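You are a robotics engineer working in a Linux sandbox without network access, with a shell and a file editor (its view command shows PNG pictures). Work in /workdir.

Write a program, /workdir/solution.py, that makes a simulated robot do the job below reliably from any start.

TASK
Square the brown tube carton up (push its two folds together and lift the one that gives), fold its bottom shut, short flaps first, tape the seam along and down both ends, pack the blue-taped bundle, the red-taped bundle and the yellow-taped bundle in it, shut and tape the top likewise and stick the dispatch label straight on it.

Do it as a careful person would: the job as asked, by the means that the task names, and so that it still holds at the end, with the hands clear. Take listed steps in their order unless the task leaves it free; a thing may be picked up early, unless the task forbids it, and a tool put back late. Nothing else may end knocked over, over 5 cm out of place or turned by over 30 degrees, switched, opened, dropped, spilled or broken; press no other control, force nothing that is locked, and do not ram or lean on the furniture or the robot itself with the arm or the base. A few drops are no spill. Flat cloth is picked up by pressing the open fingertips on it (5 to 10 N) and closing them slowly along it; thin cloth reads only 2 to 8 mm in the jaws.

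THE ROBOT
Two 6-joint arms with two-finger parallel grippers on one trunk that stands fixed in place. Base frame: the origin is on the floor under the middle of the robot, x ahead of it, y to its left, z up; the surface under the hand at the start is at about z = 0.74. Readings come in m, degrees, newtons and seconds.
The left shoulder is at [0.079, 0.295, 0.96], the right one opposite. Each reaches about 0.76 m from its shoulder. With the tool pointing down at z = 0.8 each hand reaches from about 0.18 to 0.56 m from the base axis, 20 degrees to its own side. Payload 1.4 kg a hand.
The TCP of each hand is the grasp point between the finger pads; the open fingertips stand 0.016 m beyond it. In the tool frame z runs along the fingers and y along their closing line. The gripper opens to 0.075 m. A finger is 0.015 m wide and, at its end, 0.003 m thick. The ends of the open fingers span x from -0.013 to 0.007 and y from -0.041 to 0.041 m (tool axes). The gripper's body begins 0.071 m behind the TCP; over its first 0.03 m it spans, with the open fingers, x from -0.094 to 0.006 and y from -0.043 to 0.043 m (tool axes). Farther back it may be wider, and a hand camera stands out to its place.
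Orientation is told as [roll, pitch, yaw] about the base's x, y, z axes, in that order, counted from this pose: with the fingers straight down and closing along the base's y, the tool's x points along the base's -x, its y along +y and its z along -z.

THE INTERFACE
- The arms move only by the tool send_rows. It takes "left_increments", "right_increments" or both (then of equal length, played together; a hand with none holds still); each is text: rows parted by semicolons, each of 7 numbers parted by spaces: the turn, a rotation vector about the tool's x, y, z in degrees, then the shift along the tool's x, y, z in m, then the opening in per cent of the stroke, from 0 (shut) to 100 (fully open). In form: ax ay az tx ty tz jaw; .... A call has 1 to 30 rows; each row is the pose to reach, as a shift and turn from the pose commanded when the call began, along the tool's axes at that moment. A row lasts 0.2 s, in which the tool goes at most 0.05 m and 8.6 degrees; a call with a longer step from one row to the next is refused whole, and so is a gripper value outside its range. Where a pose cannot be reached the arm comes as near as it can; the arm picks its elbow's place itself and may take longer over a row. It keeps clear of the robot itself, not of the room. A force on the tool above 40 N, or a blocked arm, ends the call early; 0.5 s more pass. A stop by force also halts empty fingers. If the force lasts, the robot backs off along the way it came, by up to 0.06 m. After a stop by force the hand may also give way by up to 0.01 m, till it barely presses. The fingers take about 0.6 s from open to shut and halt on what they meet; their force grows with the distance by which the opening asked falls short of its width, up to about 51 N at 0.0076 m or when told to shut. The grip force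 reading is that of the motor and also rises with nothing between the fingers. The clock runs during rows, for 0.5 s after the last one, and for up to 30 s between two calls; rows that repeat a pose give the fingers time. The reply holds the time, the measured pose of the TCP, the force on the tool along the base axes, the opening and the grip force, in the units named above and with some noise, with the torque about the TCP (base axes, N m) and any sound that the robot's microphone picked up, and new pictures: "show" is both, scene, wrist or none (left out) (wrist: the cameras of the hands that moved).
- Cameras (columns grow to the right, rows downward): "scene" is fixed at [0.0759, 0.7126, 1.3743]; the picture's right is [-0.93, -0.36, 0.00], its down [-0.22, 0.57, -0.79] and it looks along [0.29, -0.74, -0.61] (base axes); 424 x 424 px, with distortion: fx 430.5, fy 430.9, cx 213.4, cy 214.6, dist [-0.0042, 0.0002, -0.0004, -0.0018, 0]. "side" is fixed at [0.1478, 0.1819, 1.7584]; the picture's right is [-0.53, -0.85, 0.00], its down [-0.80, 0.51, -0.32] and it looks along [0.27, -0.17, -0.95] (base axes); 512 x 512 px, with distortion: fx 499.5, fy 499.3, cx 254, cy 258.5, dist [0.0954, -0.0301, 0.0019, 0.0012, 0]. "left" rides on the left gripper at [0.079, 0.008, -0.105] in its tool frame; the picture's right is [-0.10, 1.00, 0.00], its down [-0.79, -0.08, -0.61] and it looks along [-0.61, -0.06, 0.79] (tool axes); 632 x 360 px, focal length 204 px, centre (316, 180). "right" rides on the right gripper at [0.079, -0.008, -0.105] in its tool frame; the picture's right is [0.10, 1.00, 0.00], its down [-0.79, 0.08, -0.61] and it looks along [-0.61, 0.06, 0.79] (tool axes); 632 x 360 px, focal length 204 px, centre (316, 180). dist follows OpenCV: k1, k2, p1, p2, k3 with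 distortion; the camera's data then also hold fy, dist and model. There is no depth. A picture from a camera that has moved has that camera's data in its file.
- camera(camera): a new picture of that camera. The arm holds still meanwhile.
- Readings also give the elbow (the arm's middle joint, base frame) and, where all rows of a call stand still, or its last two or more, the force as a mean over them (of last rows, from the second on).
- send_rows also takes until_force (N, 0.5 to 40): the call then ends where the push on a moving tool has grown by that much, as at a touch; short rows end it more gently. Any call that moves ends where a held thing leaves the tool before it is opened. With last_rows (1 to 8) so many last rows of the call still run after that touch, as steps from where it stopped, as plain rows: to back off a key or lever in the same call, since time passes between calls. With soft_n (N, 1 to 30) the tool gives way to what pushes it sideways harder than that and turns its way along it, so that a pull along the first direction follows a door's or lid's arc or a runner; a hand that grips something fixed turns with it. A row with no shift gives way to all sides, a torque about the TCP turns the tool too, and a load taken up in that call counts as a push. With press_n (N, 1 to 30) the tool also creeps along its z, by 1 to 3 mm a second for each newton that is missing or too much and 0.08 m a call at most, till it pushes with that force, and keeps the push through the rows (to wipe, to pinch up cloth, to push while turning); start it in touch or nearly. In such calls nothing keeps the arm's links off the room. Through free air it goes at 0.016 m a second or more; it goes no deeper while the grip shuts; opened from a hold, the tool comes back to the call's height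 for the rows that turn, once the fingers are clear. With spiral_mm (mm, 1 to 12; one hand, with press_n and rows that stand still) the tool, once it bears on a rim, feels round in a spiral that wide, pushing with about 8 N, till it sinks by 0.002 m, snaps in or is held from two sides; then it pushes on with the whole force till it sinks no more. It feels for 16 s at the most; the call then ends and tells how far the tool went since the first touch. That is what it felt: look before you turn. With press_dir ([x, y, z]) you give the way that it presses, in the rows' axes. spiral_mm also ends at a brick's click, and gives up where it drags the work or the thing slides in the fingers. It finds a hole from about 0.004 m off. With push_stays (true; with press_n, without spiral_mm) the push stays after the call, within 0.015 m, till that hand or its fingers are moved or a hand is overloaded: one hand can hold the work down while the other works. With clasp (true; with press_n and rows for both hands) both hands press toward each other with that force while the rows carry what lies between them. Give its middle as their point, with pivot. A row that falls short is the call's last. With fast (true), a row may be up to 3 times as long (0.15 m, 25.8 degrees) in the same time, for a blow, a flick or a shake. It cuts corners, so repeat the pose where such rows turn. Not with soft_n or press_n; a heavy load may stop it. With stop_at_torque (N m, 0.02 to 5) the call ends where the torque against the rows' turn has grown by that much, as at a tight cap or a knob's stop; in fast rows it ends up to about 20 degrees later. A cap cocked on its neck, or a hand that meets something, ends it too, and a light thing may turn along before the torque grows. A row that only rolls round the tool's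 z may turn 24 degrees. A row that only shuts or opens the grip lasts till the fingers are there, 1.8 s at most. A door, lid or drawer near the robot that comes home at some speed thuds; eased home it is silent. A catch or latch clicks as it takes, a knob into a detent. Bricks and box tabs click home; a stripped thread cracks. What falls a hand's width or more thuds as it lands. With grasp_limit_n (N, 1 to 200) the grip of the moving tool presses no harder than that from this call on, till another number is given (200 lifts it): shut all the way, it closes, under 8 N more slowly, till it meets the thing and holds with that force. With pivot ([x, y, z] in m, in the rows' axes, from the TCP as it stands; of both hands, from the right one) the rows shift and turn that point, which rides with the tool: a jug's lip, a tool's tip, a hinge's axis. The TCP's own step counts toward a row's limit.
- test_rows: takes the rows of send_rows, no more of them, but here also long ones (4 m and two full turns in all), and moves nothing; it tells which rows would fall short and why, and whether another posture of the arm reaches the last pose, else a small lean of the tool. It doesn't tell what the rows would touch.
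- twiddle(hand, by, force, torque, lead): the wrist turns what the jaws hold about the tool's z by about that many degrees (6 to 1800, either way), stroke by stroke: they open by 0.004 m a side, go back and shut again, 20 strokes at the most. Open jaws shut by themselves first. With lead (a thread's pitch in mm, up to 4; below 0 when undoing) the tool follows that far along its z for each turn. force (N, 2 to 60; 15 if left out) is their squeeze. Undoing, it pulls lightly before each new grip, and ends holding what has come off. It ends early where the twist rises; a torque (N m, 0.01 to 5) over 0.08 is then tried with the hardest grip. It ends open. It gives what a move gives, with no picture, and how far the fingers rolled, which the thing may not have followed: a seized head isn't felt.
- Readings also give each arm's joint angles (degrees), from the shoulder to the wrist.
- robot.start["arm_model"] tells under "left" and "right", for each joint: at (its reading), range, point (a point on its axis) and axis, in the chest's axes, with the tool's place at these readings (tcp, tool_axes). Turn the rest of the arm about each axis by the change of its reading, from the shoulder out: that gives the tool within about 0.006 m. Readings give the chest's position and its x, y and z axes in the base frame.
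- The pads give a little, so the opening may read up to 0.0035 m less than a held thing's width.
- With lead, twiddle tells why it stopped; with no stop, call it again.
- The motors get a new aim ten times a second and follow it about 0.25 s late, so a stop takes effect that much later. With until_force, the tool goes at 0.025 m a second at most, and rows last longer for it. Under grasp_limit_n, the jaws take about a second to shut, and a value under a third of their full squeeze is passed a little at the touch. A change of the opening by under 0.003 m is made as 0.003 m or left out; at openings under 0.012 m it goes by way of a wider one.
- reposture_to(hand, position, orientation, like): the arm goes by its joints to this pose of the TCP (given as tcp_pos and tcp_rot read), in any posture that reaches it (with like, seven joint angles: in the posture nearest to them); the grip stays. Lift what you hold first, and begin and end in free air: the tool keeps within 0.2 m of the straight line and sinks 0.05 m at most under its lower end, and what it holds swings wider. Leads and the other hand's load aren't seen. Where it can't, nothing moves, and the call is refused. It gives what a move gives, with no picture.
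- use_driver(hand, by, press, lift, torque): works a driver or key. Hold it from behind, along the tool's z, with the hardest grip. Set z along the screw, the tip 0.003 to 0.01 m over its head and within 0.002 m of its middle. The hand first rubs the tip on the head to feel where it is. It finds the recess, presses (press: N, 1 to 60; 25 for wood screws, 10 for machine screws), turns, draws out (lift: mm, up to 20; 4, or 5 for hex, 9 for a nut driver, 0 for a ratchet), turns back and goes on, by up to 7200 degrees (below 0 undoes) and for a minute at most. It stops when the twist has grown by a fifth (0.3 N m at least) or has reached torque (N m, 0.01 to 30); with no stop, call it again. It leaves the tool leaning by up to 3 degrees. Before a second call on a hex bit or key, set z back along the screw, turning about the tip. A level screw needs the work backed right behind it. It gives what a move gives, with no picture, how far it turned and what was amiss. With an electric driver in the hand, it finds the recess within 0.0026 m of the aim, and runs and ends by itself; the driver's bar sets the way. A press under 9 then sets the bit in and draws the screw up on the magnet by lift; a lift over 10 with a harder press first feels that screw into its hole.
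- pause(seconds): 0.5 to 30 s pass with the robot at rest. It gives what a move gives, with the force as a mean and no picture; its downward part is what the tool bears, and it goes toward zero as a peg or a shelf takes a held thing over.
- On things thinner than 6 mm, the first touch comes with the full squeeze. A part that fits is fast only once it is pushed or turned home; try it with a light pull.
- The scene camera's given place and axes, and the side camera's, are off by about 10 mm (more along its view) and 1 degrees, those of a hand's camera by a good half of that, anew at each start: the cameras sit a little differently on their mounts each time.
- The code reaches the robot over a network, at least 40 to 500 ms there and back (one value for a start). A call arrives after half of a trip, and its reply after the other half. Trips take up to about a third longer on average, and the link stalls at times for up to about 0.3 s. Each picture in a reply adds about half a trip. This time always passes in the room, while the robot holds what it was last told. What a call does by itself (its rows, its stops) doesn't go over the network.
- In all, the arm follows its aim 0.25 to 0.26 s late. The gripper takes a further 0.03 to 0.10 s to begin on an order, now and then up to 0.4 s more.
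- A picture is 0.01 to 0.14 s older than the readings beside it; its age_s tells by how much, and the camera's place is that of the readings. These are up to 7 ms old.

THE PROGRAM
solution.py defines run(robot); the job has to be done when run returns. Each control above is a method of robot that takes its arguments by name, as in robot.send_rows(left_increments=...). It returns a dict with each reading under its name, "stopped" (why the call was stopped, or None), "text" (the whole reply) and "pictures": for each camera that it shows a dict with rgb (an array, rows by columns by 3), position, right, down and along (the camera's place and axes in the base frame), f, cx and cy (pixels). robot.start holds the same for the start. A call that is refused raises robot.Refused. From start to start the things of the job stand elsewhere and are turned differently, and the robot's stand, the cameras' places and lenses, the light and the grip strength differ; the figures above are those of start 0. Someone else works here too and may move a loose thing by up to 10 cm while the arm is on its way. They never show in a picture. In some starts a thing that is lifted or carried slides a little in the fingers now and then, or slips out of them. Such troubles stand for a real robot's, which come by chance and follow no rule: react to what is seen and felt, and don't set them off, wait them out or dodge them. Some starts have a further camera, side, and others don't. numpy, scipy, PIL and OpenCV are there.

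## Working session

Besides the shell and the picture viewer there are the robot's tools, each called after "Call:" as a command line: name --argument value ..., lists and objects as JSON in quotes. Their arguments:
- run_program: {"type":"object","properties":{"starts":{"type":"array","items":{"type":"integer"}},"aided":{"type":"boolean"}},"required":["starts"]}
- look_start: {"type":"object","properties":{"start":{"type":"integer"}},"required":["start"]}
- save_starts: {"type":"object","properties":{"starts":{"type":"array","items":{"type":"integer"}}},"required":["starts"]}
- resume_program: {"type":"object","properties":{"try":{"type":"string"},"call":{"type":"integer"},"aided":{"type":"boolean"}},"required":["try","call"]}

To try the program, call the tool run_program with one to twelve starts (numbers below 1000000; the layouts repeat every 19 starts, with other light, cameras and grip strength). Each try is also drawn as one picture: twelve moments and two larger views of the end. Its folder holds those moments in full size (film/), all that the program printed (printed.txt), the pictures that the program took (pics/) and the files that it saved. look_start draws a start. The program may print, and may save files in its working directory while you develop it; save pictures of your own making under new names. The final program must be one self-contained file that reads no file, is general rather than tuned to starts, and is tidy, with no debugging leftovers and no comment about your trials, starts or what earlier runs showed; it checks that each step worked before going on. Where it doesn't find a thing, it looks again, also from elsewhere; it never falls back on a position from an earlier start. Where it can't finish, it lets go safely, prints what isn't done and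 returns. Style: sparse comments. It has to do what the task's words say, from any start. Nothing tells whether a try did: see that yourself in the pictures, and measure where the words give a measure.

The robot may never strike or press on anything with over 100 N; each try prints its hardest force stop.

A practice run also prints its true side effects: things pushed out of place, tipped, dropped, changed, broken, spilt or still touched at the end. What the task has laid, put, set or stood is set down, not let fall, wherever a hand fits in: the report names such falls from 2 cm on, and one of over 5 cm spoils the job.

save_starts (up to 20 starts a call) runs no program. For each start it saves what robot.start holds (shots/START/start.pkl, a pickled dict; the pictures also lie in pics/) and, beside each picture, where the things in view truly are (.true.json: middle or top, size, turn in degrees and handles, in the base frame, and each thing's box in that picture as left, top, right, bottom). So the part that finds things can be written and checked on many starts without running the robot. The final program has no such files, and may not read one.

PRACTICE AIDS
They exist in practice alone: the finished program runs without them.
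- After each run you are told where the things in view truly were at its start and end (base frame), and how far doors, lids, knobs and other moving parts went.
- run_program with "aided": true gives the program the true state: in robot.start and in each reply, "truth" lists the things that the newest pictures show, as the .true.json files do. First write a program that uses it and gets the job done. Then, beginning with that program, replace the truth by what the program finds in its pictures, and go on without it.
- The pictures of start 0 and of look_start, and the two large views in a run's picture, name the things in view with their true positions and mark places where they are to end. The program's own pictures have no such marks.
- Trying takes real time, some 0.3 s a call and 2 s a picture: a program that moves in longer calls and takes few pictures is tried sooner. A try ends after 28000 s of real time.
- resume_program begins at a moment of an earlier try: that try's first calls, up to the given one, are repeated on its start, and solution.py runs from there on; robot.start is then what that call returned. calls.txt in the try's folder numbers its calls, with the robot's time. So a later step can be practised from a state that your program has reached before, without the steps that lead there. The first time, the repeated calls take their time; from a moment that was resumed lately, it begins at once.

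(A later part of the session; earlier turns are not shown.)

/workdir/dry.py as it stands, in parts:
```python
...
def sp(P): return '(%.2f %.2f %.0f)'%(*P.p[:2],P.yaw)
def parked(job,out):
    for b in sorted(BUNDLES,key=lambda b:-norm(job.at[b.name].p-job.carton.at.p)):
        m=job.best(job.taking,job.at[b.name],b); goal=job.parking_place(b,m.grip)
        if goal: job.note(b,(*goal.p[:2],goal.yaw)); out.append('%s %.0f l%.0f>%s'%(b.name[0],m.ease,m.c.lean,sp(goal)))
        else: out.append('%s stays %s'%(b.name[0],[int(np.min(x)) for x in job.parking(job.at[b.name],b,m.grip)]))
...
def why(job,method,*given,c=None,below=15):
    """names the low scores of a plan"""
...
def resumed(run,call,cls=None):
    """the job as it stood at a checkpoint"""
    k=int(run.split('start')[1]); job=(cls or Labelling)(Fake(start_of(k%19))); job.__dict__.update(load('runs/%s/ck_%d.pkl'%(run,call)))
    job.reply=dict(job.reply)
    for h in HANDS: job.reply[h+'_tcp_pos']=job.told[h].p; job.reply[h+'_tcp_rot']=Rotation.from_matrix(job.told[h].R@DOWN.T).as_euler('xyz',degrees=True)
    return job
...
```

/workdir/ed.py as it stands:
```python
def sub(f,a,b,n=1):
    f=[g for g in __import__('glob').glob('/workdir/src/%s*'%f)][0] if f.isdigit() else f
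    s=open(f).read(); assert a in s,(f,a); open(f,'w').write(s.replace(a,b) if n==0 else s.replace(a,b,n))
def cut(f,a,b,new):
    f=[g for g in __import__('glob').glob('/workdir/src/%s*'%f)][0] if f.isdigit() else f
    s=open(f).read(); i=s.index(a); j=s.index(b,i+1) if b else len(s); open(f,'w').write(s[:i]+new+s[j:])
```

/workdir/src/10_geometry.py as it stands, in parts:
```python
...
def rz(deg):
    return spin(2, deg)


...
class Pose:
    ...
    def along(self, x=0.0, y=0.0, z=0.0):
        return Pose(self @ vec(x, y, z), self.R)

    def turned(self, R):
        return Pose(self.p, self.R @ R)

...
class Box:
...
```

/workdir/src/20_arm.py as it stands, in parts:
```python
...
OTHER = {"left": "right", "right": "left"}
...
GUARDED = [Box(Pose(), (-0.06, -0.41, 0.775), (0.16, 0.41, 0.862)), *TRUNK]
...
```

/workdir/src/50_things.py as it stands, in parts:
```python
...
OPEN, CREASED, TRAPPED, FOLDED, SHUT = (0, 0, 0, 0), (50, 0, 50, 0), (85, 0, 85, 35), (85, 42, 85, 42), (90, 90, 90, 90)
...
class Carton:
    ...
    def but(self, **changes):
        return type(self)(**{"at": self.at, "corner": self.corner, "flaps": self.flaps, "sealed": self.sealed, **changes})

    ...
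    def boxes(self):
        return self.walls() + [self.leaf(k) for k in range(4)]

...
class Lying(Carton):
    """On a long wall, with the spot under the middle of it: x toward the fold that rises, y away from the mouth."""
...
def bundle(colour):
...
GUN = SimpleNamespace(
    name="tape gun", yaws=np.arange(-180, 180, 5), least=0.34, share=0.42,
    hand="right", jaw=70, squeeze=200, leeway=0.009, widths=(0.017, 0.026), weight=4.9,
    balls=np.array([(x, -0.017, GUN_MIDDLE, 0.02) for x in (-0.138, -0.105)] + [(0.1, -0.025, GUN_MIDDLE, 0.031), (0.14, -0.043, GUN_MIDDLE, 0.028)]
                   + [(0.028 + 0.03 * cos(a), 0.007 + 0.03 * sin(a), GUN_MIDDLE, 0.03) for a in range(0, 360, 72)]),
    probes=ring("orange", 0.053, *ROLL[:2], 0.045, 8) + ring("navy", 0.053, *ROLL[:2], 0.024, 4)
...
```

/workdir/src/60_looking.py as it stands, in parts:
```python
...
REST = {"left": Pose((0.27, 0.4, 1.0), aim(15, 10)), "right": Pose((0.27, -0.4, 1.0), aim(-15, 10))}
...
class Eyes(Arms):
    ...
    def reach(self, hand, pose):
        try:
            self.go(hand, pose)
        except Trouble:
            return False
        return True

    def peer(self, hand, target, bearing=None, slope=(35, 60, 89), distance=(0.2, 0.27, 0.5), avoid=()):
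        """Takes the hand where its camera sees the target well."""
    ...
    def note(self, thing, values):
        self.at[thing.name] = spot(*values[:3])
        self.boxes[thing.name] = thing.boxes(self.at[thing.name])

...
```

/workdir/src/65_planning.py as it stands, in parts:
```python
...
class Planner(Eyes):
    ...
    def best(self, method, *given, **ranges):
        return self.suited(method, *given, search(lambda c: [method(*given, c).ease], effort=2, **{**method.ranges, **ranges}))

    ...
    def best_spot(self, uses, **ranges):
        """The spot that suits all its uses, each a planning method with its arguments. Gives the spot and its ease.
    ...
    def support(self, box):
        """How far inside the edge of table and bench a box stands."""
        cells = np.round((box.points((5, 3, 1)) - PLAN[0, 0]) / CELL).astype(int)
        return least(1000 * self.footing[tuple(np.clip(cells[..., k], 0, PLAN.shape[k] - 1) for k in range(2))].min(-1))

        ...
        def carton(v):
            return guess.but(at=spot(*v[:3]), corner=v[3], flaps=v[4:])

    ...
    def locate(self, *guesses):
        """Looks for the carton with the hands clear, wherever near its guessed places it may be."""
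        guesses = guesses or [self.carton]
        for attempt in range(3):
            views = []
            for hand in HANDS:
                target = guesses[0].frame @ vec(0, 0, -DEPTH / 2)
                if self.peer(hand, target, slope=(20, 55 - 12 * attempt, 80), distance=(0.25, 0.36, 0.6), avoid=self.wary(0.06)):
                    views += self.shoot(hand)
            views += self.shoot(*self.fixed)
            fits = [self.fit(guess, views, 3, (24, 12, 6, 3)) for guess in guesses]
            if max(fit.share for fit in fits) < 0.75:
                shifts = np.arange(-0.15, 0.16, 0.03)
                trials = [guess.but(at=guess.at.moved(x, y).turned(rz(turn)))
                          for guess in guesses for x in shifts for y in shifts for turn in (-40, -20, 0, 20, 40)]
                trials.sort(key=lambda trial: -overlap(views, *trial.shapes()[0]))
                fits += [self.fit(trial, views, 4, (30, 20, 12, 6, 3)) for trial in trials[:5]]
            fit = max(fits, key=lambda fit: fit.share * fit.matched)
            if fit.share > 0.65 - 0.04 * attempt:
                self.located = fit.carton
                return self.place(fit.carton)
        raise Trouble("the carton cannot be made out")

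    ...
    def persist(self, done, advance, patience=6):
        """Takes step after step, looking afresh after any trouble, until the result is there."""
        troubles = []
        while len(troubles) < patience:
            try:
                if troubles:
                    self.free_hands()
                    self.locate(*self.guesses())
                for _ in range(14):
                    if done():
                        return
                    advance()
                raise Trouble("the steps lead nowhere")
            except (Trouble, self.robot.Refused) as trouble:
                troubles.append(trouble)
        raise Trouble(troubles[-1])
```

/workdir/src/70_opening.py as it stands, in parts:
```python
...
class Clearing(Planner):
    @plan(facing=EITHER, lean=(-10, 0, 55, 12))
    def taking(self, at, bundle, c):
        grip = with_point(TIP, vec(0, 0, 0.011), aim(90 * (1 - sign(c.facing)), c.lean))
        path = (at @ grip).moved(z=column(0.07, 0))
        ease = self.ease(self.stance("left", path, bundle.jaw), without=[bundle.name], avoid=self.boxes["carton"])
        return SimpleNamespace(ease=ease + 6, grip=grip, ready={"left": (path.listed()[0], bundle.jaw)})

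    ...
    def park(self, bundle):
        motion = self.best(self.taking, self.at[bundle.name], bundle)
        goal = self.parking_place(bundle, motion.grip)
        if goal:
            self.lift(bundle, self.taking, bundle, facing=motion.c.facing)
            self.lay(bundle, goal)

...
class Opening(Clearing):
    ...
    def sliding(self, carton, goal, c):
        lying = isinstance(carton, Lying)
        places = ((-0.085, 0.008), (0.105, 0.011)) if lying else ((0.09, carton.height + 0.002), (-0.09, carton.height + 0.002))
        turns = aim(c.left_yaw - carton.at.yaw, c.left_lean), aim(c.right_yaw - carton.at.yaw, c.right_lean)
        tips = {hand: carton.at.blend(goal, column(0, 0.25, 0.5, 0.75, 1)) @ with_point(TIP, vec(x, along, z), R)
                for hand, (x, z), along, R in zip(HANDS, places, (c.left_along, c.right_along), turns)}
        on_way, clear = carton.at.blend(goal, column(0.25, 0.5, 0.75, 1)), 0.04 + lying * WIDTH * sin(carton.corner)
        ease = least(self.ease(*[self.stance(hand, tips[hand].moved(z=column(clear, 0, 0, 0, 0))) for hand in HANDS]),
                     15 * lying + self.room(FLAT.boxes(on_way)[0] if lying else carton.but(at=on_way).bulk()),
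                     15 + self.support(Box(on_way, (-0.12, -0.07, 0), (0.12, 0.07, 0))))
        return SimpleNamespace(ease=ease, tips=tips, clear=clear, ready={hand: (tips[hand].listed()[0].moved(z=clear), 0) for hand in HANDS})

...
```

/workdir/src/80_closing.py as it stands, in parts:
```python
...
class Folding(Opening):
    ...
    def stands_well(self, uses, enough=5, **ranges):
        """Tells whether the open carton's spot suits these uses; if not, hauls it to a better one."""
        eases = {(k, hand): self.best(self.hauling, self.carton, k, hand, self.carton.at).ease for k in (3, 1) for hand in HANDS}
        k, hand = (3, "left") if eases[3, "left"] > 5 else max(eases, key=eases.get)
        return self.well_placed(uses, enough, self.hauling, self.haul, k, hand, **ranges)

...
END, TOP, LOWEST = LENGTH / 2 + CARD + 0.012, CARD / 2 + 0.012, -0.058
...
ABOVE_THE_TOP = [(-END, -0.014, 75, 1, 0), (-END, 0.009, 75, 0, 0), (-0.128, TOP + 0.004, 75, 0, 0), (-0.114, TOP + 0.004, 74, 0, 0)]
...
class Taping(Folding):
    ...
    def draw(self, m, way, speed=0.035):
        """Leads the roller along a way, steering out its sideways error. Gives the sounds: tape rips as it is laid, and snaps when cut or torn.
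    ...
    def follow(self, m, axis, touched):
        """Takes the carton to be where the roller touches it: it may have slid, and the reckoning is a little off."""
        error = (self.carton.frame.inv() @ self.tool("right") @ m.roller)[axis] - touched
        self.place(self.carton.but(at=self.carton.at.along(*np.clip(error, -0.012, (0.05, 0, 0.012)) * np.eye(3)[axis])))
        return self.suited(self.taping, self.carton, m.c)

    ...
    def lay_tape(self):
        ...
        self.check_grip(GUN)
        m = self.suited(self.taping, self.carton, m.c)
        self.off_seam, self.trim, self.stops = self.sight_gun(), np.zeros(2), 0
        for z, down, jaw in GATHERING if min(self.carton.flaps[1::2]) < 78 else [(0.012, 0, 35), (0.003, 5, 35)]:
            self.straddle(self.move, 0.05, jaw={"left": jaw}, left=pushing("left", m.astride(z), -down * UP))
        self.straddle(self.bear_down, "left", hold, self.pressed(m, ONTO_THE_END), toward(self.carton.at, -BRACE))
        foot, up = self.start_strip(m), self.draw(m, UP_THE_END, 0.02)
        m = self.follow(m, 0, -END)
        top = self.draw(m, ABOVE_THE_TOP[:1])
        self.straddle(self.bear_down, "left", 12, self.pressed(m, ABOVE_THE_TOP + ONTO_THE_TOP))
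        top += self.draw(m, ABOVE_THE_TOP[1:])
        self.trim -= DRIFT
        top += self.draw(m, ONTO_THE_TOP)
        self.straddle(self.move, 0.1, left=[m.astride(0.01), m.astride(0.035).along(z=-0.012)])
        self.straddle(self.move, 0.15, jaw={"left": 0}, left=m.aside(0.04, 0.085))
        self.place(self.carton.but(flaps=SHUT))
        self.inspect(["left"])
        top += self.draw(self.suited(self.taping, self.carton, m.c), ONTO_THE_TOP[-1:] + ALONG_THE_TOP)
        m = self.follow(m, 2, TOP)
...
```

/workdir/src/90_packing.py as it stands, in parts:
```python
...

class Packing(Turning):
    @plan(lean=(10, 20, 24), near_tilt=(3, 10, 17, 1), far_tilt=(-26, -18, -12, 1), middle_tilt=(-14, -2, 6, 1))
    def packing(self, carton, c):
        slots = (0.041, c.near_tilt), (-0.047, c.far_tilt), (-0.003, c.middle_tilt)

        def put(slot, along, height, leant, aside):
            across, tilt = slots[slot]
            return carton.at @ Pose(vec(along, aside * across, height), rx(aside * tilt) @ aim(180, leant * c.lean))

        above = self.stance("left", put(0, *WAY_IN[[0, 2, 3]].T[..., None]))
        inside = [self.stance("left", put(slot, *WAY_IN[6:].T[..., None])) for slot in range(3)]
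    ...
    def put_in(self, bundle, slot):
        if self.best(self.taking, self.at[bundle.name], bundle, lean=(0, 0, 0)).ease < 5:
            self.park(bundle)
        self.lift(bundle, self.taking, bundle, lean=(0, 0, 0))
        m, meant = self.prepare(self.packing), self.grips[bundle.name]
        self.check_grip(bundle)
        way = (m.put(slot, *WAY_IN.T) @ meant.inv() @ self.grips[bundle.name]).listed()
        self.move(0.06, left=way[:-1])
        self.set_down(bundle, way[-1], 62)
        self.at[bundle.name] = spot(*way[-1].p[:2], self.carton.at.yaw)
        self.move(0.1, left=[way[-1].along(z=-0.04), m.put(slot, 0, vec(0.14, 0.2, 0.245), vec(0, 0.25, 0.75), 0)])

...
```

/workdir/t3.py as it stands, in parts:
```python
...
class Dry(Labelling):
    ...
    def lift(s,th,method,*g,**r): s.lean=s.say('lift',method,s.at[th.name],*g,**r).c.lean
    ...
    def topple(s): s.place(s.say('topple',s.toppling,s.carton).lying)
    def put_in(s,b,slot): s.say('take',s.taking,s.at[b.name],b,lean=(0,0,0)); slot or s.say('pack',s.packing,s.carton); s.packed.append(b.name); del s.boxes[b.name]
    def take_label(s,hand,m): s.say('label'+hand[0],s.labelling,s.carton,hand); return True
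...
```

```bash
cd /workdir && ./rg 142_start60 372 412 200 | grep -v "plan \|rows" | head -70
```

```text
 372 grip tape gun [-1.6 0.8 -3.1 -0.3 1.6 0.2] share 0.56 n 116 est [0.599 -0.107 0.801] true(0.605 -0.104 0.795 73.0) tilt 0
 372 LAY_TAPE t=672
 375 L[275 401 983.9] f[-0. 0.1 -0.3] r1 w74.7 gun(632 41 1072 -9)
 380 inspect True C(0.445 0.089 163.8) c90 f[81 48 86 47] share [0.87] n 453 true(0.429 0.010 0.871 -16.0)
 381 grip tape gun [1.3 0.2 -2.3 0. -2.6 0.1] share 0.87 n 174 est [0.624 0.037 1.078] true(0.632 0.041 1.072 -9.0) tilt 92
 382 sight_gun -0.0037018832947720926 
 383 L[387 107 984.7] f[1.2 -0.7 -1.3] r2 w74.7 
 384 L[379 111 953.8] f[0.3 0.1 -4.6] r4 w74.7 bb60 fb62
 385 L[375 113 939.8] f[1.9 -0.8 -8.9] r8 w55.5 bb77 fb80 lb89 rb89
 386 L[374 114 929.4] f[1.3 -0.4 -10.4] r10 w43.3 bb88 fb89
 387 L[374 112 927.4] f[5.2 -2.1 -15.1] r16 w34.4 bb90
 388 L[384 106 927.0] f[1.8 -0.3 -12.6] r12 w26.6 
 389 L[387 105 924.8] f[-0. 0.3 -15.] r15 w26.6 
 390 true [-153 0 -60] h74 n[0 0] | est [-151 2 -55] h75 | f[0.2 0.2 -0.2] l[67 2 3] [0.1 -0.2 -15.] r[5.7 5.6 -7.] 
 391 true [-137 2 -60] h75 n[0 0] | est [-135 3 -54] h75 | f[0.9 -0.4 -1.1] l[67 2 3] [0.2 -0.2 -15.] r[-6.7 -4.4 -2.2] 
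 392 true [-136 2 -58] h75 n[0 0] | est [-128 3 -54] h76 | f[4.4 -1.7 -2.7] l[65 2 4] [0.3 -0.2 -14.9] r[-2.6 2.2 -3.7] 
 <393 heard: rip
 393 true [-136 1 -42] h76 n[0 0] | est [-125 5 -36] h77 | f[4.6 -1. -1.5] l[60 0 4] [0.5 -0.2 -14.9] r[-11. -6.4 -1.4] car(424 10 873 -16)
 <394 heard: rip
 394 true [-136 1 -25] h76 n[0 0] | est [-122 5 -20] h77 | f[4.7 -0.1 -0.7] l[59 0 4] [0.6 -0.2 -14.8] r[-2.2 3.1 -5.3] 
 395 true [-138 2 -13] h73 n[1 -1] | est [-145 4 -9] h73 | f[1.9 0.4 0.] l[64 2 3] [0.6 -0.2 -14.6] r[3.6 5.4 -8.4] car(428 11 871 -16)
 396 L[390 104 926.0] f[0.3 -0.2 -13.] r13 w26.6 
 397 true [-130 1 9] h73 n[0 0] | est [-140 4 13] h74 | f[0.5 -0.4 -0.8] l[62 2 4] [-0.2 0.1 -12.8] r[4.3 4.6 -7.3] 
 398 true [-120 0 15] h74 n[0 0] | est [-130 4 21] h75 | f[0.4 0.5 -0.] l[62 2 4] [-0.2 0.1 -12.8] r[1. 1.3 -8.3] 
 399 true [-105 -1 17] h73 n[0 -1] | est [-115 3 23] h73 | f[0.2 0.3 -0.4] l[62 2 4] [-0.2 0.1 -12.8] r[-2.1 -2.7 -2.5] 
 <400 heard: snap, rip
 400 true [-99 -3 14] h72 n[0 0] | est [-110 0 19] h73 | f[-0.1 -0.3 -1.7] l[62 2 4] [-0.2 0.1 -12.8] r[-2.2 -3. -2.1] 
 <401 heard: rip
 401 true [-101 -3 12] h72 n[1 0] | est [-107 0 14] h73 | f[0.1 -0.5 -8.7] l[62 2 4] [-0.1 0.1 -12.8] r[4.4 6.3 -0.5] 
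 <402 heard: rip
 402 true [-62 -2 12] h71 n[1 0] | est [-70 2 14] h72 | f[0.6 0.5 -7.3] l[62 2 4] [-0.1 0.1 -12.8] r[2.6 3.4 0.4] 
 <403 heard: rip
 403 true [-23 0 13] h68 n[1 0] | est [-30 4 15] h70 | f[0.5 0.2 -7.6] l[62 2 4] [-0.1 0.1 -12.8] r[-2.7 -0.4 3.5] 
 404 L[365 114 965.0] f[-1.2 0.9 1.8] r4 w26.6 
 405 L[444 177 960.2] f[-0.3 0.5 1.] r7 w0.0 
 408 inspect True C(0.446 0.088 164.2) c91 f[90 90 90 89] share [0.95, 0.91] n 422 true(0.428 0.011 0.871 -16.0)
 409 true [-23 -1 13] h70 n[-1 0] | est [-20 3 14] h71 | f[-0.4 -0.5 -8.8] l[30 -84 39] [0.1 -0.1 0.1] r[1.8 2.5 3.3] 
 <410 heard: rip
 410 true [10 1 13] h59 n[1 0] | est [17 3 15] h60 | f[0.3 0.4 -7.7] l[30 -84 39] [0.1 -0.1 0.2] r[-1. -0.5 3.4] 
 <411 heard: rip, rip
 411 true [49 5 14] h46 n[1 0] | est [57 7 15] h48 | f[-0.5 -0.8 -8.5] l[30 -84 39] [0.2 -0.1 0.3] r[-2.6 -0.6 3.8] 
 <412 heard: rip, rip
 412 true [85 2 13] h37 n[1 0] | est [92 4 14] h38 | f[-1. -1.1 -8.5] l[29 -84 39] [0.1 -0.1 0.1] r[-0.4 0.7 3.6] 
```

```bash
cd /workdir && ./rg 142_start68 338 362 200 | grep -v "plan \|rows" | head -40
```

```text
 338 L[415 20 984.4] f[1.5 -0.6 -1.3] r2 w74.9 
 339 L[410 22 957.8] f[1.2 -0.5 -6.2] r8 w74.9 bb62 fb62
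 340 L[407 26 942.9] f[1.7 -0.8 -9.2] r8 w55.9 bb78 fb80 lb89 rb89
 341 L[406 26 932.5] f[0.9 -0.5 -10.7] r11 w44.1 bb88 fb90
 342 L[412 23 931.8] f[1.9 -1. -12.4] r11 w33.8 
 343 L[415 18 930.3] f[0.6 -0.2 -11.9] r12 w25.8 bb90
 344 L[418 17 929.3] f[-0.5 0.6 -13.7] r15 w25.8 
 345 true [-144 0 -51] h75 n[-2 0] | est [-150 5 -52] h75 | f[0.1 -0.2 -0.6] l[61 -5 7] [0.7 -0.3 -13.7] r[-4.7 -1.8 -1.2] 
 346 true [-137 2 -49] h74 n[-1 -1] | est [-142 7 -51] h74 | f[1.5 -0.3 -0.7] l[61 -5 7] [1. -0.3 -13.5] r[-3.4 -0.9 -2.4] 
 <347 heard: rip
 347 true [-135 0 -50] h75 n[-1 0] | est [-134 6 -53] h75 | f[4.8 -1.3 -2.3] l[58 -6 8] [1. -0.3 -13.6] r[-5.4 1.1 -4.5] car(438 -87 872 -23)
 348 true [-136 2 -34] h76 n[-2 0] | est [-129 9 -37] h76 | f[5.1 -0.5 -0.7] l[52 -7 9] [1.6 -0.4 -13.4] r[-3.6 1.4 -4.5] car(433 -87 874 -23)
 <349 heard: rip
 349 true [-135 2 -16] h76 n[-2 1] | est [-127 9 -18] h77 | f[4.8 -1.3 -1.1] l[51 -8 9] [1.6 -0.4 -13.4] r[-1.8 2.8 -6.7] 
 350 true [-136 3 -5] h73 n[-1 -1] | est [-148 7 -8] h73 | f[2. 0.2 -0.2] l[61 -5 7] [1.2 -0.3 -13.5] r[-4. -0.9 -4.2] car(441 -87 871 -23)
 351 L[419 15 929.9] f[0.6 -0.3 -13.2] r12 w25.8 
 352 true [-125 1 14] h74 n[-2 0] | est [-140 5 11] h74 | f[0.7 0.5 0.1] l[60 -3 8] [-0.6 0.1 -13.1] r[1.6 1.6 -5.2] 
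 353 true [-113 0 20] h75 n[-2 0] | est [-127 5 19] h75 | f[0.4 0.7 0.3] l[60 -3 8] [-0.6 0.1 -13.1] r[-3.8 -1.4 -4.9] bt4
 354 true [-100 1 25] h73 n[-2 0] | est [-113 6 23] h73 | f[0.1 -0.2 -0.6] l[60 -3 8] [-0.6 0.1 -13.1] r[-7.4 -5.1 0.] 
 355 true [-92 0 14] h73 n[-1 0] | est [-105 6 12] h74 | f[0. -0.1 -1.] l[60 -3 8] [-0.5 -0. -12.9] r[-2.4 -0.2 -3.3] 
 <356 heard: snap, rip
 356 true [-89 -1 13] h74 n[-1 1] | est [-102 5 8] h74 | f[0. -0.9 -8.6] l[60 -3 8] [-0.5 -0. -13.] r[-1.5 0.9 4.9] 
 <357 heard: rip
 357 true [-53 0 14] h72 n[-1 1] | est [-65 5 9] h72 | f[0.7 0.6 -6.7] l[60 -3 8] [-0.5 -0. -13.] r[-5.3 -3.6 5.6] 
 <358 heard: rip
 358 true [-12 2 13] h70 n[-1 1] | est [-24 8 10] h70 | f[0.4 -0.6 -7.7] l[59 -3 8] [-0.2 -0. -12.8] r[-3. -1.3 4.5] 
 359 L[400 28 965.0] f[-1.4 0.8 1.6] r1 w25.8 
 360 L[489 83 960.3] f[-0.1 -0.1 0.6] r7 w0.0 
```

```bash
cd /workdir && cat src/50_things.py; ./rg 142_start66 440 500 170 | grep -v "rows" | head -60
```

```text
# ---------------------------------------------------------------- the things

CARD = 0.0036
LENGTH, WIDTH, DEPTH = 0.24, 0.16, 0.101
HALF = ((LENGTH + CARD) / 2, (WIDTH + CARD) / 2)
SPAN = (WIDTH / 2, LENGTH / 2) * 2
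FLAP, SLOT = 0.08, 0.004

# The carton's x points to the robot's left or toward the robot, so the flaps are the left, near, right and far one.
SIDES = ("left", "near", "right", "far")
OPEN, CREASED, TRAPPED, FOLDED, SHUT = (0, 0, 0, 0), (50, 0, 50, 0), (85, 0, 85, 35), (85, 42, 85, 42), (90, 90, 90, 90)
FLAP_STAGES = (OPEN, (0, 0, 50, 0), CREASED, TRAPPED, FOLDED, SHUT)


class Carton:
    """Stands at a spot, its lower end open or sealed. The frame is in the middle of the upper mouth, x along the seam.

    Sides count round from +x, so 0 and 2 are the short ones."""

    def __init__(self, at, corner=90.0, flaps=OPEN, sealed=False):
        self.at, self.corner, self.flaps, self.sealed = at, corner, tuple(flaps), sealed
        self.height = DEPTH + 0.001 + (CARD if sealed else FLAP)
        self.frame = self.mouth()

    def mouth(self):
        return self.at.along(z=self.height)

    def but(self, **changes):
        return type(self)(**{"at": self.at, "corner": self.corner, "flaps": self.flaps, "sealed": self.sealed, **changes})

    def reversed(self):
        return self.but(at=self.at.turned(rz(180)), flaps=self.flaps[2:] + self.flaps[:2])

    def wall(self, k):
        """The middle of a wall's upper edge: x outward, y along the edge."""
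        slant = vec(cos(self.corner), sin(self.corner), 0)
        middle, facing = (vec(LENGTH / 2, 0, 0), self.corner - 90) if k % 2 == 0 else (WIDTH / 2 * slant, 90)
        return self.frame @ (Pose(R=rz(180 * (k // 2))) @ Pose(middle, rz(facing)).along(CARD / 2))

    def flap(self, k, angle):
        """A flap's axes: x out of its outer face, z from its hinge to its edge."""
        return self.wall(k).along(z=-CARD * (k % 2 == 0)).turned(ry(-np.asarray(angle)))

    def shapes(self):
        solids = []
        for k, half in enumerate(SPAN):
            lower = self.wall(k).along(z=-DEPTH + CARD * (k % 2 == 0)).turned(rx(180) @ ry(-90 * self.sealed))
            solids.append(slab(self.wall(k), (-CARD / 2, -half, -DEPTH), (CARD / 2, half, 0)))
            solids += [slab(pose, (-CARD / 2, SLOT - half, 0), (CARD / 2, half - SLOT, FLAP)) for pose in (self.flap(k, self.flaps[k]), lower)]
        return [("card", solids)]

    def walls(self):
        return [Box(self.wall(k), (-CARD / 2, -half, -self.height), (CARD / 2, half, 0)) for k, half in enumerate(SPAN)]

    def leaf(self, k, angle=None):
        flap = self.flap(k, self.flaps[k] if angle is None else angle)
        return Box(flap, (-CARD / 2, SLOT - SPAN[k], 0), (CARD / 2, SPAN[k] - SLOT, FLAP))

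    def boxes(self):
        return self.walls() + [self.leaf(k) for k in range(4)]

    def bulk(self, above=0.0):
        return Box(self.frame, (-HALF[0] - CARD / 2, -HALF[1] - CARD / 2, -self.height), (HALF[0] + CARD / 2, HALF[1] + CARD / 2, above))


class Lying(Carton):
    """On a long wall, with the spot under the middle of it: x toward the fold that rises, y away from the mouth."""

    def mouth(self):
        return self.at @ Pose(vec(WIDTH / 2 * cos(self.corner), -DEPTH / 2, CARD + WIDTH / 2 * sin(self.corner)), rx(90))


def row(colour, z, xs, ys, weight=1.0):
    return [(colour, x, y, z, weight) for x in np.atleast_1d(xs) for y in np.atleast_1d(ys)]


def ring(colour, z, x, y, radius, count):
    return [(colour, x + radius * cos(a), y + radius * sin(a), z, 1.0) for a in np.arange(count) * 360 / count]


FLAT = SimpleNamespace(
    name="carton", yaws=np.arange(-165, -14, 3), least=0.45,
    probes=row("card", 0.008, np.linspace(-0.105, 0.265, 7), (-0.112, 0, 0.112)) + row("card", 0.008, (-0.105, 0.265), (-0.055, 0.055))
    + row("card", 0.008, np.linspace(-0.1, 0.26, 6), (-0.15, 0.15), -1) + row("card", 0.008, (-0.14, 0.3), (-0.1, -0.03, 0.03, 0.1), -1),
    shapes=lambda at: Lying(at, 2).shapes(),
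    boxes=lambda at: [Box(at, (-0.124, -0.131, 0), (0.284, 0.131, 0.013))])

BAND, BUNDLE_HALF = 0.062, vec(0.11, 0.019, 0.0175)


def bundle(colour):
    return SimpleNamespace(
        name=colour + " bundle", colour=colour, in_shade="navy" if colour == "blue" else colour, yaws=np.arange(-90, 90, 5), least=0.45, share=0.25,
        hand="left", jaw=80, squeeze=40, leeway=0.006, widths=(0.029, 0.047), weight=4.0,
        balls=np.array([(x, 0, BUNDLE_HALF[2], 0.02) for x in np.linspace(-0.095, 0.095, 7)]),
        probes=row(colour, 0.025, (-BAND - 0.005, -BAND + 0.005, BAND - 0.005, BAND + 0.005), (-0.006, 0.006))
        + row(colour, 0.025, (-0.1, -0.02, 0.02, 0.1), 0, -1),
        shapes=lambda at: [(colour, [drum(at @ Pose((x, 0, 0.017), ry(90)), 0.019, -0.012, 0.012, 12) for x in (-BAND, BAND)])],
        boxes=lambda at: [Box(at.along(z=BUNDLE_HALF[2]), -BUNDLE_HALF, BUNDLE_HALF)])


BUNDLES = [bundle(colour) for colour in ("blue", "red", "yellow")]

# The tape gun lies on its side, its nose toward +x.
ROLL, ROLLER, GUN_MIDDLE = vec(0.034, 0.01, 0), vec(0.142, -0.05, 0), 0.029
GUN = SimpleNamespace(
    name="tape gun", yaws=np.arange(-180, 180, 5), least=0.34, share=0.42,
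    hand="right", jaw=70, squeeze=200, leeway=0.009, widths=(0.017, 0.026), weight=4.9,
    balls=np.array([(x, -0.017, GUN_MIDDLE, 0.02) for x in (-0.138, -0.105)] + [(0.1, -0.025, GUN_MIDDLE, 0.031), (0.14, -0.043, GUN_MIDDLE, 0.028)]
                   + [(0.028 + 0.03 * cos(a), 0.007 + 0.03 * sin(a), GUN_MIDDLE, 0.03) for a in range(0, 360, 72)]),
    probes=ring("orange", 0.053, *ROLL[:2], 0.045, 8) + ring("navy", 0.053, *ROLL[:2], 0.024, 4)
    + row("navy", 0.035, np.linspace(-0.14, -0.05, 6), -0.017) + row("navy", 0.035, (-0.12, -0.07), (-0.055, 0.02), -1),
    shapes=lambda at: [("orange", [drum(at.along(*ROLL), 0.053, 0.004, 0.052)]),
                       ("navy", [drum(at.along(*ROLL), 0.036, 0.051, 0.052)]),
                       ("navy", [slab(at, (-0.1535, -0.027, 0.014), (-0.028, -0.007, 0.044))])],
    boxes=lambda at: [Box(at, (-0.155, -0.03, 0), (-0.03, -0.004, 0.048)), Box(at, (-0.035, -0.055, 0), (0.09, 0.064, 0.058)),
                      Box(at, (0.09, -0.063, 0), (0.157, -0.01, 0.056))])

# The label lies on its feeder and overhangs it toward -x.
LABEL_HALF, LABEL_HEIGHT = (0.057, 0.038), 0.0752
LABEL = SimpleNamespace(
    name="label", yaws=np.arange(-60, 91, 5), least=0.35, share=0.55,
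    probes=row("white", LABEL_HEIGHT, (-0.048, -0.015, 0.015, 0.048), (-0.03, 0.03))
    + row("white", LABEL_HEIGHT, (-0.04, 0, 0.04), (-0.05, 0.05), -1) + row("white", LABEL_HEIGHT, (-0.07, 0.07), (-0.02, 0.02), -1),
    shapes=lambda at: [("white", [slab(at, (-LABEL_HALF[0], -LABEL_HALF[1], LABEL_HEIGHT), (*LABEL_HALF, LABEL_HEIGHT + 0.0001))])],
    boxes=lambda at: [Box(at, (-0.036, -0.06, 0), (0.086, 0.06, 0.076)), Box(at, (-0.057, -0.038, 0.072), (0, 0.038, 0.078))])

# The leaflet leans back toward +x from the middle of its foot.
LEANING = 27.0
LEAFLET = SimpleNamespace(
    name="leaflet", yaws=np.arange(-30, 76, 3), least=0.3,
    probes=[probe for z in (0.02, 0.12, 0.24) for x in [z * sin(LEANING) / cos(LEANING)] for probe in
            row("white", z, x, np.linspace(-0.195, 0.195, 7)) + row("white", z, x, (-0.235, 0.235), -1)]
    + row("white", 0.02, -0.035, np.linspace(-0.195, 0.195, 7), -1),
    shapes=lambda at: [("white", [slab(at.turned(ry(LEANING)), (0, -0.21, 0), (0.0001, 0.21, 0.297))])],
    boxes=lambda at: [Box(at.turned(ry(LEANING)), (0, -0.21, -0.05), (0.25, 0.21, 0.297))])
 440 R[315 -13 892.6] f[0.1 -0. -0.6] r1 w37.6 ft1
 441 R[315 -43 931.6] f[-0. -0.6 2.1] r3 w37.6 
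 444 inspect True C(0.389 0.023 88.8) c90 f[2 7 2 -4] share [0.78] n 382 true(0.315 0.028 0.792 89.0)
 444 == pack
 444 plan hauling 49 [lean=69.2 along=0.0899] 0.2s
 444 plan hauling 52 [lean=70.8 along=0.0917] 0.1s
 444 plan hauling 50 [lean=70.7 along=0.0916] 0.1s
 444 plan hauling 51 [lean=71.4 along=0.092] 0.2s
 444 plan packing 8 [lean=20 near_tilt=9.13 far_tilt=-18 middle_tilt=-2.88] 0.2s
 444 PUT_IN blue bundle 0 t=803
 444 plan taking 28 [facing=0 lean=0] 0.0s
 444 plan taking 28 [facing=0 lean=0] 0.0s
 446 L[274 402 985.0] f[-0.1 -0.1 0.9] r0 w60.0 
 450 check blue bundle True (0.392 0.498 -21.6) true(0.397 0.498 0.758 -111.0)
 451 L[393 498 760.8] f[-0.1 0.2 -1.7] r1 w60.0 
 452 L[392 499 750.6] f[-0.1 0.1 -1.3] r1 w60.0 
 453 L[392 498 748.5] f[-0.1 0.1 -0.5] r1 w38.4 
 454 L[393 498 776.6] f[0.1 -0.1 0.1] r6 w38.4 b(398 500 784 -111)
 455 grip blue bundle [-2. 0.5 -0.3 -0. -2.3 0.1] share 0.67 n 58 est [0.395 0.497 0.784] true(0.398 0.500 0.784 -111.0) tilt 0
 455 plan packing 8 [lean=20 near_tilt=9.13 far_tilt=-18 middle_tilt=-2.88] 0.2s
 <456 heard: thud | stopped in row 20 (left hand): the held thing left the tool
 456 SLID blue bundle [-6. 4. 9.] w38.4 -> [82. -37. 254.] w0.0
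 456 TROUBLE in move: a move was cut short (stopped in row 20 (left hand): the hel
 456 FREE_HANDS t=825
 468 locate None C(0.392 0.023 88.5) c90 f[4 2 3 6] share [0.92, 0.92, 0.87, 0.81, 0.69, 0.59, 0.6] n 414 true(0.315 0.028 0.792 89.0)
 468 plan hauling 12 [lean=74 along=0.088] 0.2s
 468 plan hauling 12 [lean=74 along=0.088] 0.2s
 468 plan hauling 12 [lean=74 along=0.088] 0.2s
 468 plan hauling 12 [lean=74 along=0.088] 0.2s
 468 plan packing 9 [lean=20 near_tilt=7.13 far_tilt=-18.5 middle_tilt=-4.34] 0.2s
 468 PUT_IN blue bundle 0 t=833
 468 plan taking -12 [facing=-0.121 lean=0] 0.0s
 468 PARK blue bundle t=833
 468 plan taking -11 [facing=-1 lean=3.03] 0.0s
 468 plan taking -11 [facing=-1 lean=3.03] 0.0s
 468 TROUBLE in stand_by: there is no room for the arms
 468 FREE_HANDS t=833
 476 locate None C(0.392 0.024 88.9) c90 f[5 2 2 6] share [0.91, 0.92, 0.86, 0.79, 0.68, 0.58, 0.58] n 414 true(0.315 0.028 0.792 89.0)
 476 plan hauling 12 [lean=74 along=0.088] 0.2s
 476 plan hauling 12 [lean=74 along=0.088] 0.2s
 476 plan hauling 12 [lean=74 along=0.088] 0.2s
 476 plan hauling 12 [lean=74 along=0.088] 0.2s
 476 plan packing 9 [lean=20 near_tilt=7.44 far_tilt=-18.7 middle_tilt=-4.51] 0.2s
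 476 PUT_IN blue bundle 0 t=841
 476 plan taking -11 [facing=-0.121 lean=0] 0.0s
 476 PARK blue bundle t=841
 476 plan taking -11 [facing=-0.394 lean=1.68] 0.0s
 476 plan taking -11 [facing=-0.394 lean=1.68] 0.0s
 476 TROUBLE in stand_by: there is no room for the arms
 476 FREE_HANDS t=841
 484 locate None C(0.392 0.023 88.6) c91 f[4 2 2 6] share [0.95, 0.95, 0.91, 0.83, 0.7, 0.61, 0.62] n 431 true(0.315 0.028 0.792 89.0)
 484 plan hauling 12 [lean=74 along=0.088] 0.2s
 484 plan hauling 12 [lean=74 along=0.088] 0.2s
 484 plan hauling 12 [lean=74 along=0.088] 0.2s
 484 plan hauling 12 [lean=74 along=0.088] 0.2s
 484 plan packing 9 [lean=20 near_tilt=7.03 far_tilt=-18.6 middle_tilt=-4.31] 0.2s
 484 PUT_IN blue bundle 0 t=848
 484 plan taking -11 [facing=-0.121 lean=0] 0.0s
 484 PARK blue bundle t=848
 484 plan taking -11 [facing=-0.366 lean=1.84] 0.0s
```

```bash
cd /workdir && cat > e1.py <<'EOF'
from ed import *
sub('65','''        troubles = []
''','''        troubles, self.boxes["trunk"] = [], GUARDED
''')
sub('65','''* 2:
            if self.peer(''','''* 2:
            self.reach(OTHER[hand], REST[OTHER[hand]])
            if self.peer(''')
sub('80','''np.clip(error, -0.012, (0.05, 0, 0.012))''','''np.clip(error, (-0.025, 0, -0.012), (0.05, 0, 0.012))''')
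sub('80','''        top = self.draw(m, ABOVE_THE_TOP[:1])
''','''        top = self.draw(m, ABOVE_THE_TOP[:1])
        m = self.follow(m, 0, -END)
''')
sub('80','it may have slid, and the reckoning is a little off','it may have slid or tilted, and the reckoning is a little off')
sub('70','def taking(self, at, bundle, c):','def taking(self, at, bundle, carton, c):')
sub('70','without=[bundle.name], avoid=self.boxes["carton"])\n        return SimpleNamespace(ease=ease + 6','without=[bundle.name], avoid=carton.boxes())\n        return SimpleNamespace(ease=ease + 6')
sub('70','self.best(self.taking, self.at[bundle.name], bundle)','self.best(self.taking, self.at[bundle.name], bundle, self.carton)')
sub('70','self.lift(bundle, self.taking, bundle, facing','self.lift(bundle, self.taking, bundle, self.carton, facing')
cut('90','        if self.best(self.taking, self.at[bundle.name], bundle, lean','        m, meant =','''        at = self.at[bundle.name]
        if self.best(self.taking, at, bundle, self.carton, lean=(0, 0, 0)).ease < 5:
            stays = self.stands_well(lambda carton: [(self.taking, at, bundle, carton)], 3, **TABLE_SPOTS)
            self.park(bundle)
            if not stays:
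                return
        self.lift(bundle, self.taking, bundle, self.carton, lean=(0, 0, 0))
''')
sub('90','''

class Packing(Turning):''','''TABLE_SPOTS = dict(x=(0.28, 0.39, 0.58), y=(-0.3, 0.0, 0.25), yaw=(65, 95, 140))


class Packing(Turning):''')
sub('/workdir/dry.py','job.best(job.taking,job.at[b.name],b)','job.best(job.taking,job.at[b.name],b,job.carton)')
sub('/workdir/t3.py',"s.taking,s.at[b.name],b,lean","s.taking,s.at[b.name],b,s.carton,lean")
EOF
python3 e1.py && sed -n 42,52p src/90_packing.py | cut -c1-150; cat > t5.py <<'EOF'
from dry import *
job=resumed('142_start60',769); job.boxes['trunk']=GUARDED
print(sp(job.carton.at), {n:sp(p) for n,p in job.at.items()}, sp(job.homes[GUN.name]))
def uses(carton): return [(job.toppling, carton), (job.grasping, Lying(carton.at.turned(rz(180)).along(y=0.2), 90, OPEN, True), "right")]
for name,g in (('as is',job.at[GUN.name]),('home',job.homes[GUN.name])):
    job.note(GUN,(*g.p[:2],g.yaw)); carton=job.carton
    goal,e=job.best_spot(lambda at:[*uses(carton.but(at=at)),(job.sliding,carton,at)],x=(0.3, 0.43, 0.6), y=(-0.32, -0.13, 0.1), yaw=(140, 178, 215))
    print(name,sp(goal),e)
    for u in [*uses(carton.but(at=goal)),(job.sliding,carton,goal)]: print('  ',why(job,*u))
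EOF
./py t5.py
```

```text
    def turn_over(self):
        self.persist(lambda: isinstance(self.carton, Lying), self.lay_down)


# ---------------------------------------------------------------- packing

# The hand's way in: its place along the carton, its height over the table, and its shares of the lean and of the way to a slot.
WAY_IN = np.array([(-0.015, 0.265, 1, 0), (-0.015, 0.225, 1, 0), (0.004, 0.215, 0.75, 0), (0.002, 0.185, 0, 0), (0, 0.13, 0, 0),
                   (0, 0.09, 0, 0.46), (0, 0.055, 0, 1), (0, 0.036, 0, 1)])
TABLE_SPOTS = dict(x=(0.28, 0.39, 0.58), y=(-0.3, 0.0, 0.25), yaw=(65, 95, 140))

(0.42 0.09 161) {'carton': '(0.48 0.21 -42)', 'tape gun': '(0.59 -0.11 74)', 'blue bundle': '(0.37 0.35 47)', 'red bundle': '(0.31 0.75 169)', 'yellow bundle': '(0.23 0.53 60)', 'label': '(0.75 0.22 45)', 'leaflet': '(0.53 0.47 43)'} (0.77 -0.07 52)
as is (0.47 0.10 175) -12.386718247259003
   toppling 0 1:L.23-leaflet0@4=1 1:Rreach@2=8 2:room-blue@0=8
   grasping 56 
   sliding -12 2:support@0=-12 1:Rreach@4=-2 2:room-tape@0=8 1:apart@4=11
home (0.49 0.08 175) -12.385999679566277
   toppling 3 1:L.13-leaflet0@4=4 1:Rreach@2=8 2:room-blue@0=8
   grasping 56 
   sliding -12 2:support@0=-12 1:Rreach@4=-2 1:apart@4=6
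```

```bash
cd /workdir && cat > e1.py <<'EOF'
from ed import *
sub('70','''15 + self.support(Box(on_way, (-0.12, -0.07, 0), (0.12, 0.07, 0))))''','''15 + self.support(Box(goal, (-0.12, -0.07, 0), (0.12, 0.07, 0))))''')
EOF
python3 e1.py; ./py t5.py; (LOW=2 SHORT=2 timeout 570 python3 t3.py 0 3 8 9 10 12 | cut -c1-900)
```

```text
(0.42 0.09 161) {'carton': '(0.48 0.21 -42)', 'tape gun': '(0.59 -0.11 74)', 'blue bundle': '(0.37 0.35 47)', 'red bundle': '(0.31 0.75 169)', 'yellow bundle': '(0.23 0.53 60)', 'label': '(0.75 0.22 45)', 'leaflet': '(0.53 0.47 43)'} (0.77 -0.07 52)
as is (0.47 0.10 176) 3.0129348589215574
   toppling 5 1:L.13-leaflet0@4=6 2:room-blue@0=8 1:Rreach@2=9 1:L.17-blue0@3=14
   grasping 56 
   sliding 3 2:support@0=3 2:room-tape@0=8 1:Rreach@4=12
home (0.48 0.10 176) 1.926214524915812
   toppling 2 1:L.13-leaflet0@4=4 1:Rreach@2=4 2:room-blue@0=8 1:L.17-blue0@3=15
   grasping 56 
   sliding 8 2:support@0=8 1:Rreach@4=15
0: lift -1 {wielding -1 } tape -1 {taping -1 2:R.20-trunk0@4=-1 2:R.32-trunk2@3=5 2:Rq4@4=12 1:apart@3=13} 167s
3: standr(0.41 0.13 115) 4 TROUBLE(1) 0 standr(0.45 0.11 102) 2 wipe -3 {wiping -3 1:apart@2=-2 1:R.20-trunk1@1=3 1:Rreach@0=8} 190s
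8:  128s
9:  134s
10: lift 3 tape 3 139s
12:  125s
```

```bash
cd /workdir && cp -r src old/src_143 && python3 go.py 'free_hands;pack' 142_start66 456
```

```text
(no output)
```

Call:
resume_program --try "142_start66" --call 456 --aided true

```text
start 66: the program ran to its end; ended at 1026 s after 127 calls; force stops 0; side effects: none; picture: runs/144_start66/film.png
truly, at the start (base frame, m): brown tube carton middle [0.253, -0.202, 0.742], turned -90.0 degrees; blue-taped bundle middle [0.388, -0.02, 0.758], turned -97.0 degrees; brown tube carton inside top [0.208, -0.202, 0.823], turned -90.0 degrees; red-taped bundle middle [0.38, 0.065, 0.758], turned -90.0 degrees; yellow-taped bundle middle [0.444, 0.207, 0.758], turned 140.0 degrees; dispatch label middle [0.524, -0.435, 0.815], turned -92.0 degrees; brown tube carton front top flap middle [0.344, -0.203, 0.742], turned to 0.0 degrees (shut 90.0, open 0.0); brown tube carton left top flap middle [0.34, -0.162, 0.748], turned to 0.0 degrees (shut 90.0, open 0.0); brown tube carton left wall middle [0.253, -0.162, 0.748], turned to 2.0 degrees (shut 90.0, open 0.0); brown tube carton back top flap middle [0.343, -0.362, 0.751], turned to 0.0 degrees (shut 90.0, open 0.0); brown tube carton back wall middle [0.252, -0.362, 0.751], turned to 178.0 degrees (shut 90.0, open 0.0); brown tube carton front bottom flap middle [0.161, -0.202, 0.742], turned to 0.0 degrees (shut 90.0, open 0.0); brown tube carton left bottom flap middle [0.165, -0.162, 0.748], turned to 0.0 degrees (shut 90.0, open 0.0); brown tube carton back bottom flap middle [0.161, -0.362, 0.751], turned to 0.0 degrees (shut 90.0, open 0.0); label feeder middle [0.55, -0.436, 0.777], turned -92.0 degrees; leaflet middle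 [0.648, -0.123, 0.873], turned -91.0 degrees
truly, at the end (base frame, m): brown tube carton middle [0.215, 0.196, 0.792], turned 88.0 degrees; blue-taped bundle middle [0.249, 0.187, 0.765], turned -1.0 degrees; brown tube carton inside top [0.297, 0.193, 0.748], turned 88.0 degrees; red-taped bundle middle [0.348, 0.187, 0.765], turned 178.0 degrees; yellow-taped bundle middle [0.297, 0.192, 0.765], turned -2.0 degrees; dispatch label middle [0.524, -0.435, 0.815], turned -92.0 degrees; brown tube carton front top flap middle [0.216, 0.196, 0.884], turned to 1.0 degrees (shut 90.0, open 0.0); brown tube carton back top flap middle [0.378, 0.19, 0.884], turned to 1.0 degrees (shut 90.0, open 0.0); brown tube carton left top flap middle [0.293, 0.07, 0.88], turned to -1.5 degrees (shut 90.0, open 0.0); brown tube carton right top flap middle [0.301, 0.314, 0.88], turned to 1.4 degrees (shut 90.0, open 0.0); brown tube carton back wall middle [0.379, 0.19, 0.792], turned to 90.1 degrees (shut 90.0, open 0.0); brown tube carton left wall middle [0.293, 0.071, 0.792], turned to 89.9 degrees (shut 90.0, open 0.0); brown tube carton right wall middle [0.301, 0.315, 0.792], turned to 89.9 degrees (shut 90.0, open 0.0); brown tube carton front bottom flap middle [0.256, 0.194, 0.742], turned to 90.0 degrees (shut 90.0, open 0.0); brown tube carton back bottom flap middle [0.338, 0.192, 0.742], turned to 90.0 degrees (shut 90.0, open 0.0); brown tube carton left bottom flap middle [0.294, 0.112, 0.745], turned to 89.7 degrees (shut 90.0, open 0.0)
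truly, parts that move: brown tube carton front top flap turns from 90 (shut) to 0 (open) degrees: 0 at the start, -5.5 to 5.5 on the way, 1 at the end; brown tube carton left top flap turns from 90 (shut) to 0 (open) degrees: 0 at the start, -2.4 to 0.5 on the way, -1.5 at the end; brown tube carton left wall turns from 90 (shut) to 0 (open) degrees: 2 at the start, 2 to 119.1 on the way, 89.9 at the end; brown tube carton back top flap turns from 90 (shut) to 0 (open) degrees: 0 at the start, -0.5 to 5.3 on the way, 1 at the end; brown tube carton back wall turns from 90 (shut) to 0 (open) degrees: 178 at the start, 60.9 to 178 on the way, 90.1 at the end; brown tube carton front bottom flap turns from 90 (shut) to 0 (open) degrees: 0 at the start, -11.7 to 90.3 on the way, 90 at the end; brown tube carton left bottom flap turns from 90 (shut) to 0 (open) degrees: 0 at the start, -0.5 to 105.7 on the way, 89.7 at the end; brown tube carton back bottom flap turns from 90 (shut) to 0 (open) degrees: 0 at the start, -8.6 to 90.3 on the way, 90 at the end
```

```bash
cd /workdir && python3 go.py 'ALL'
```

```text
(no output)
```

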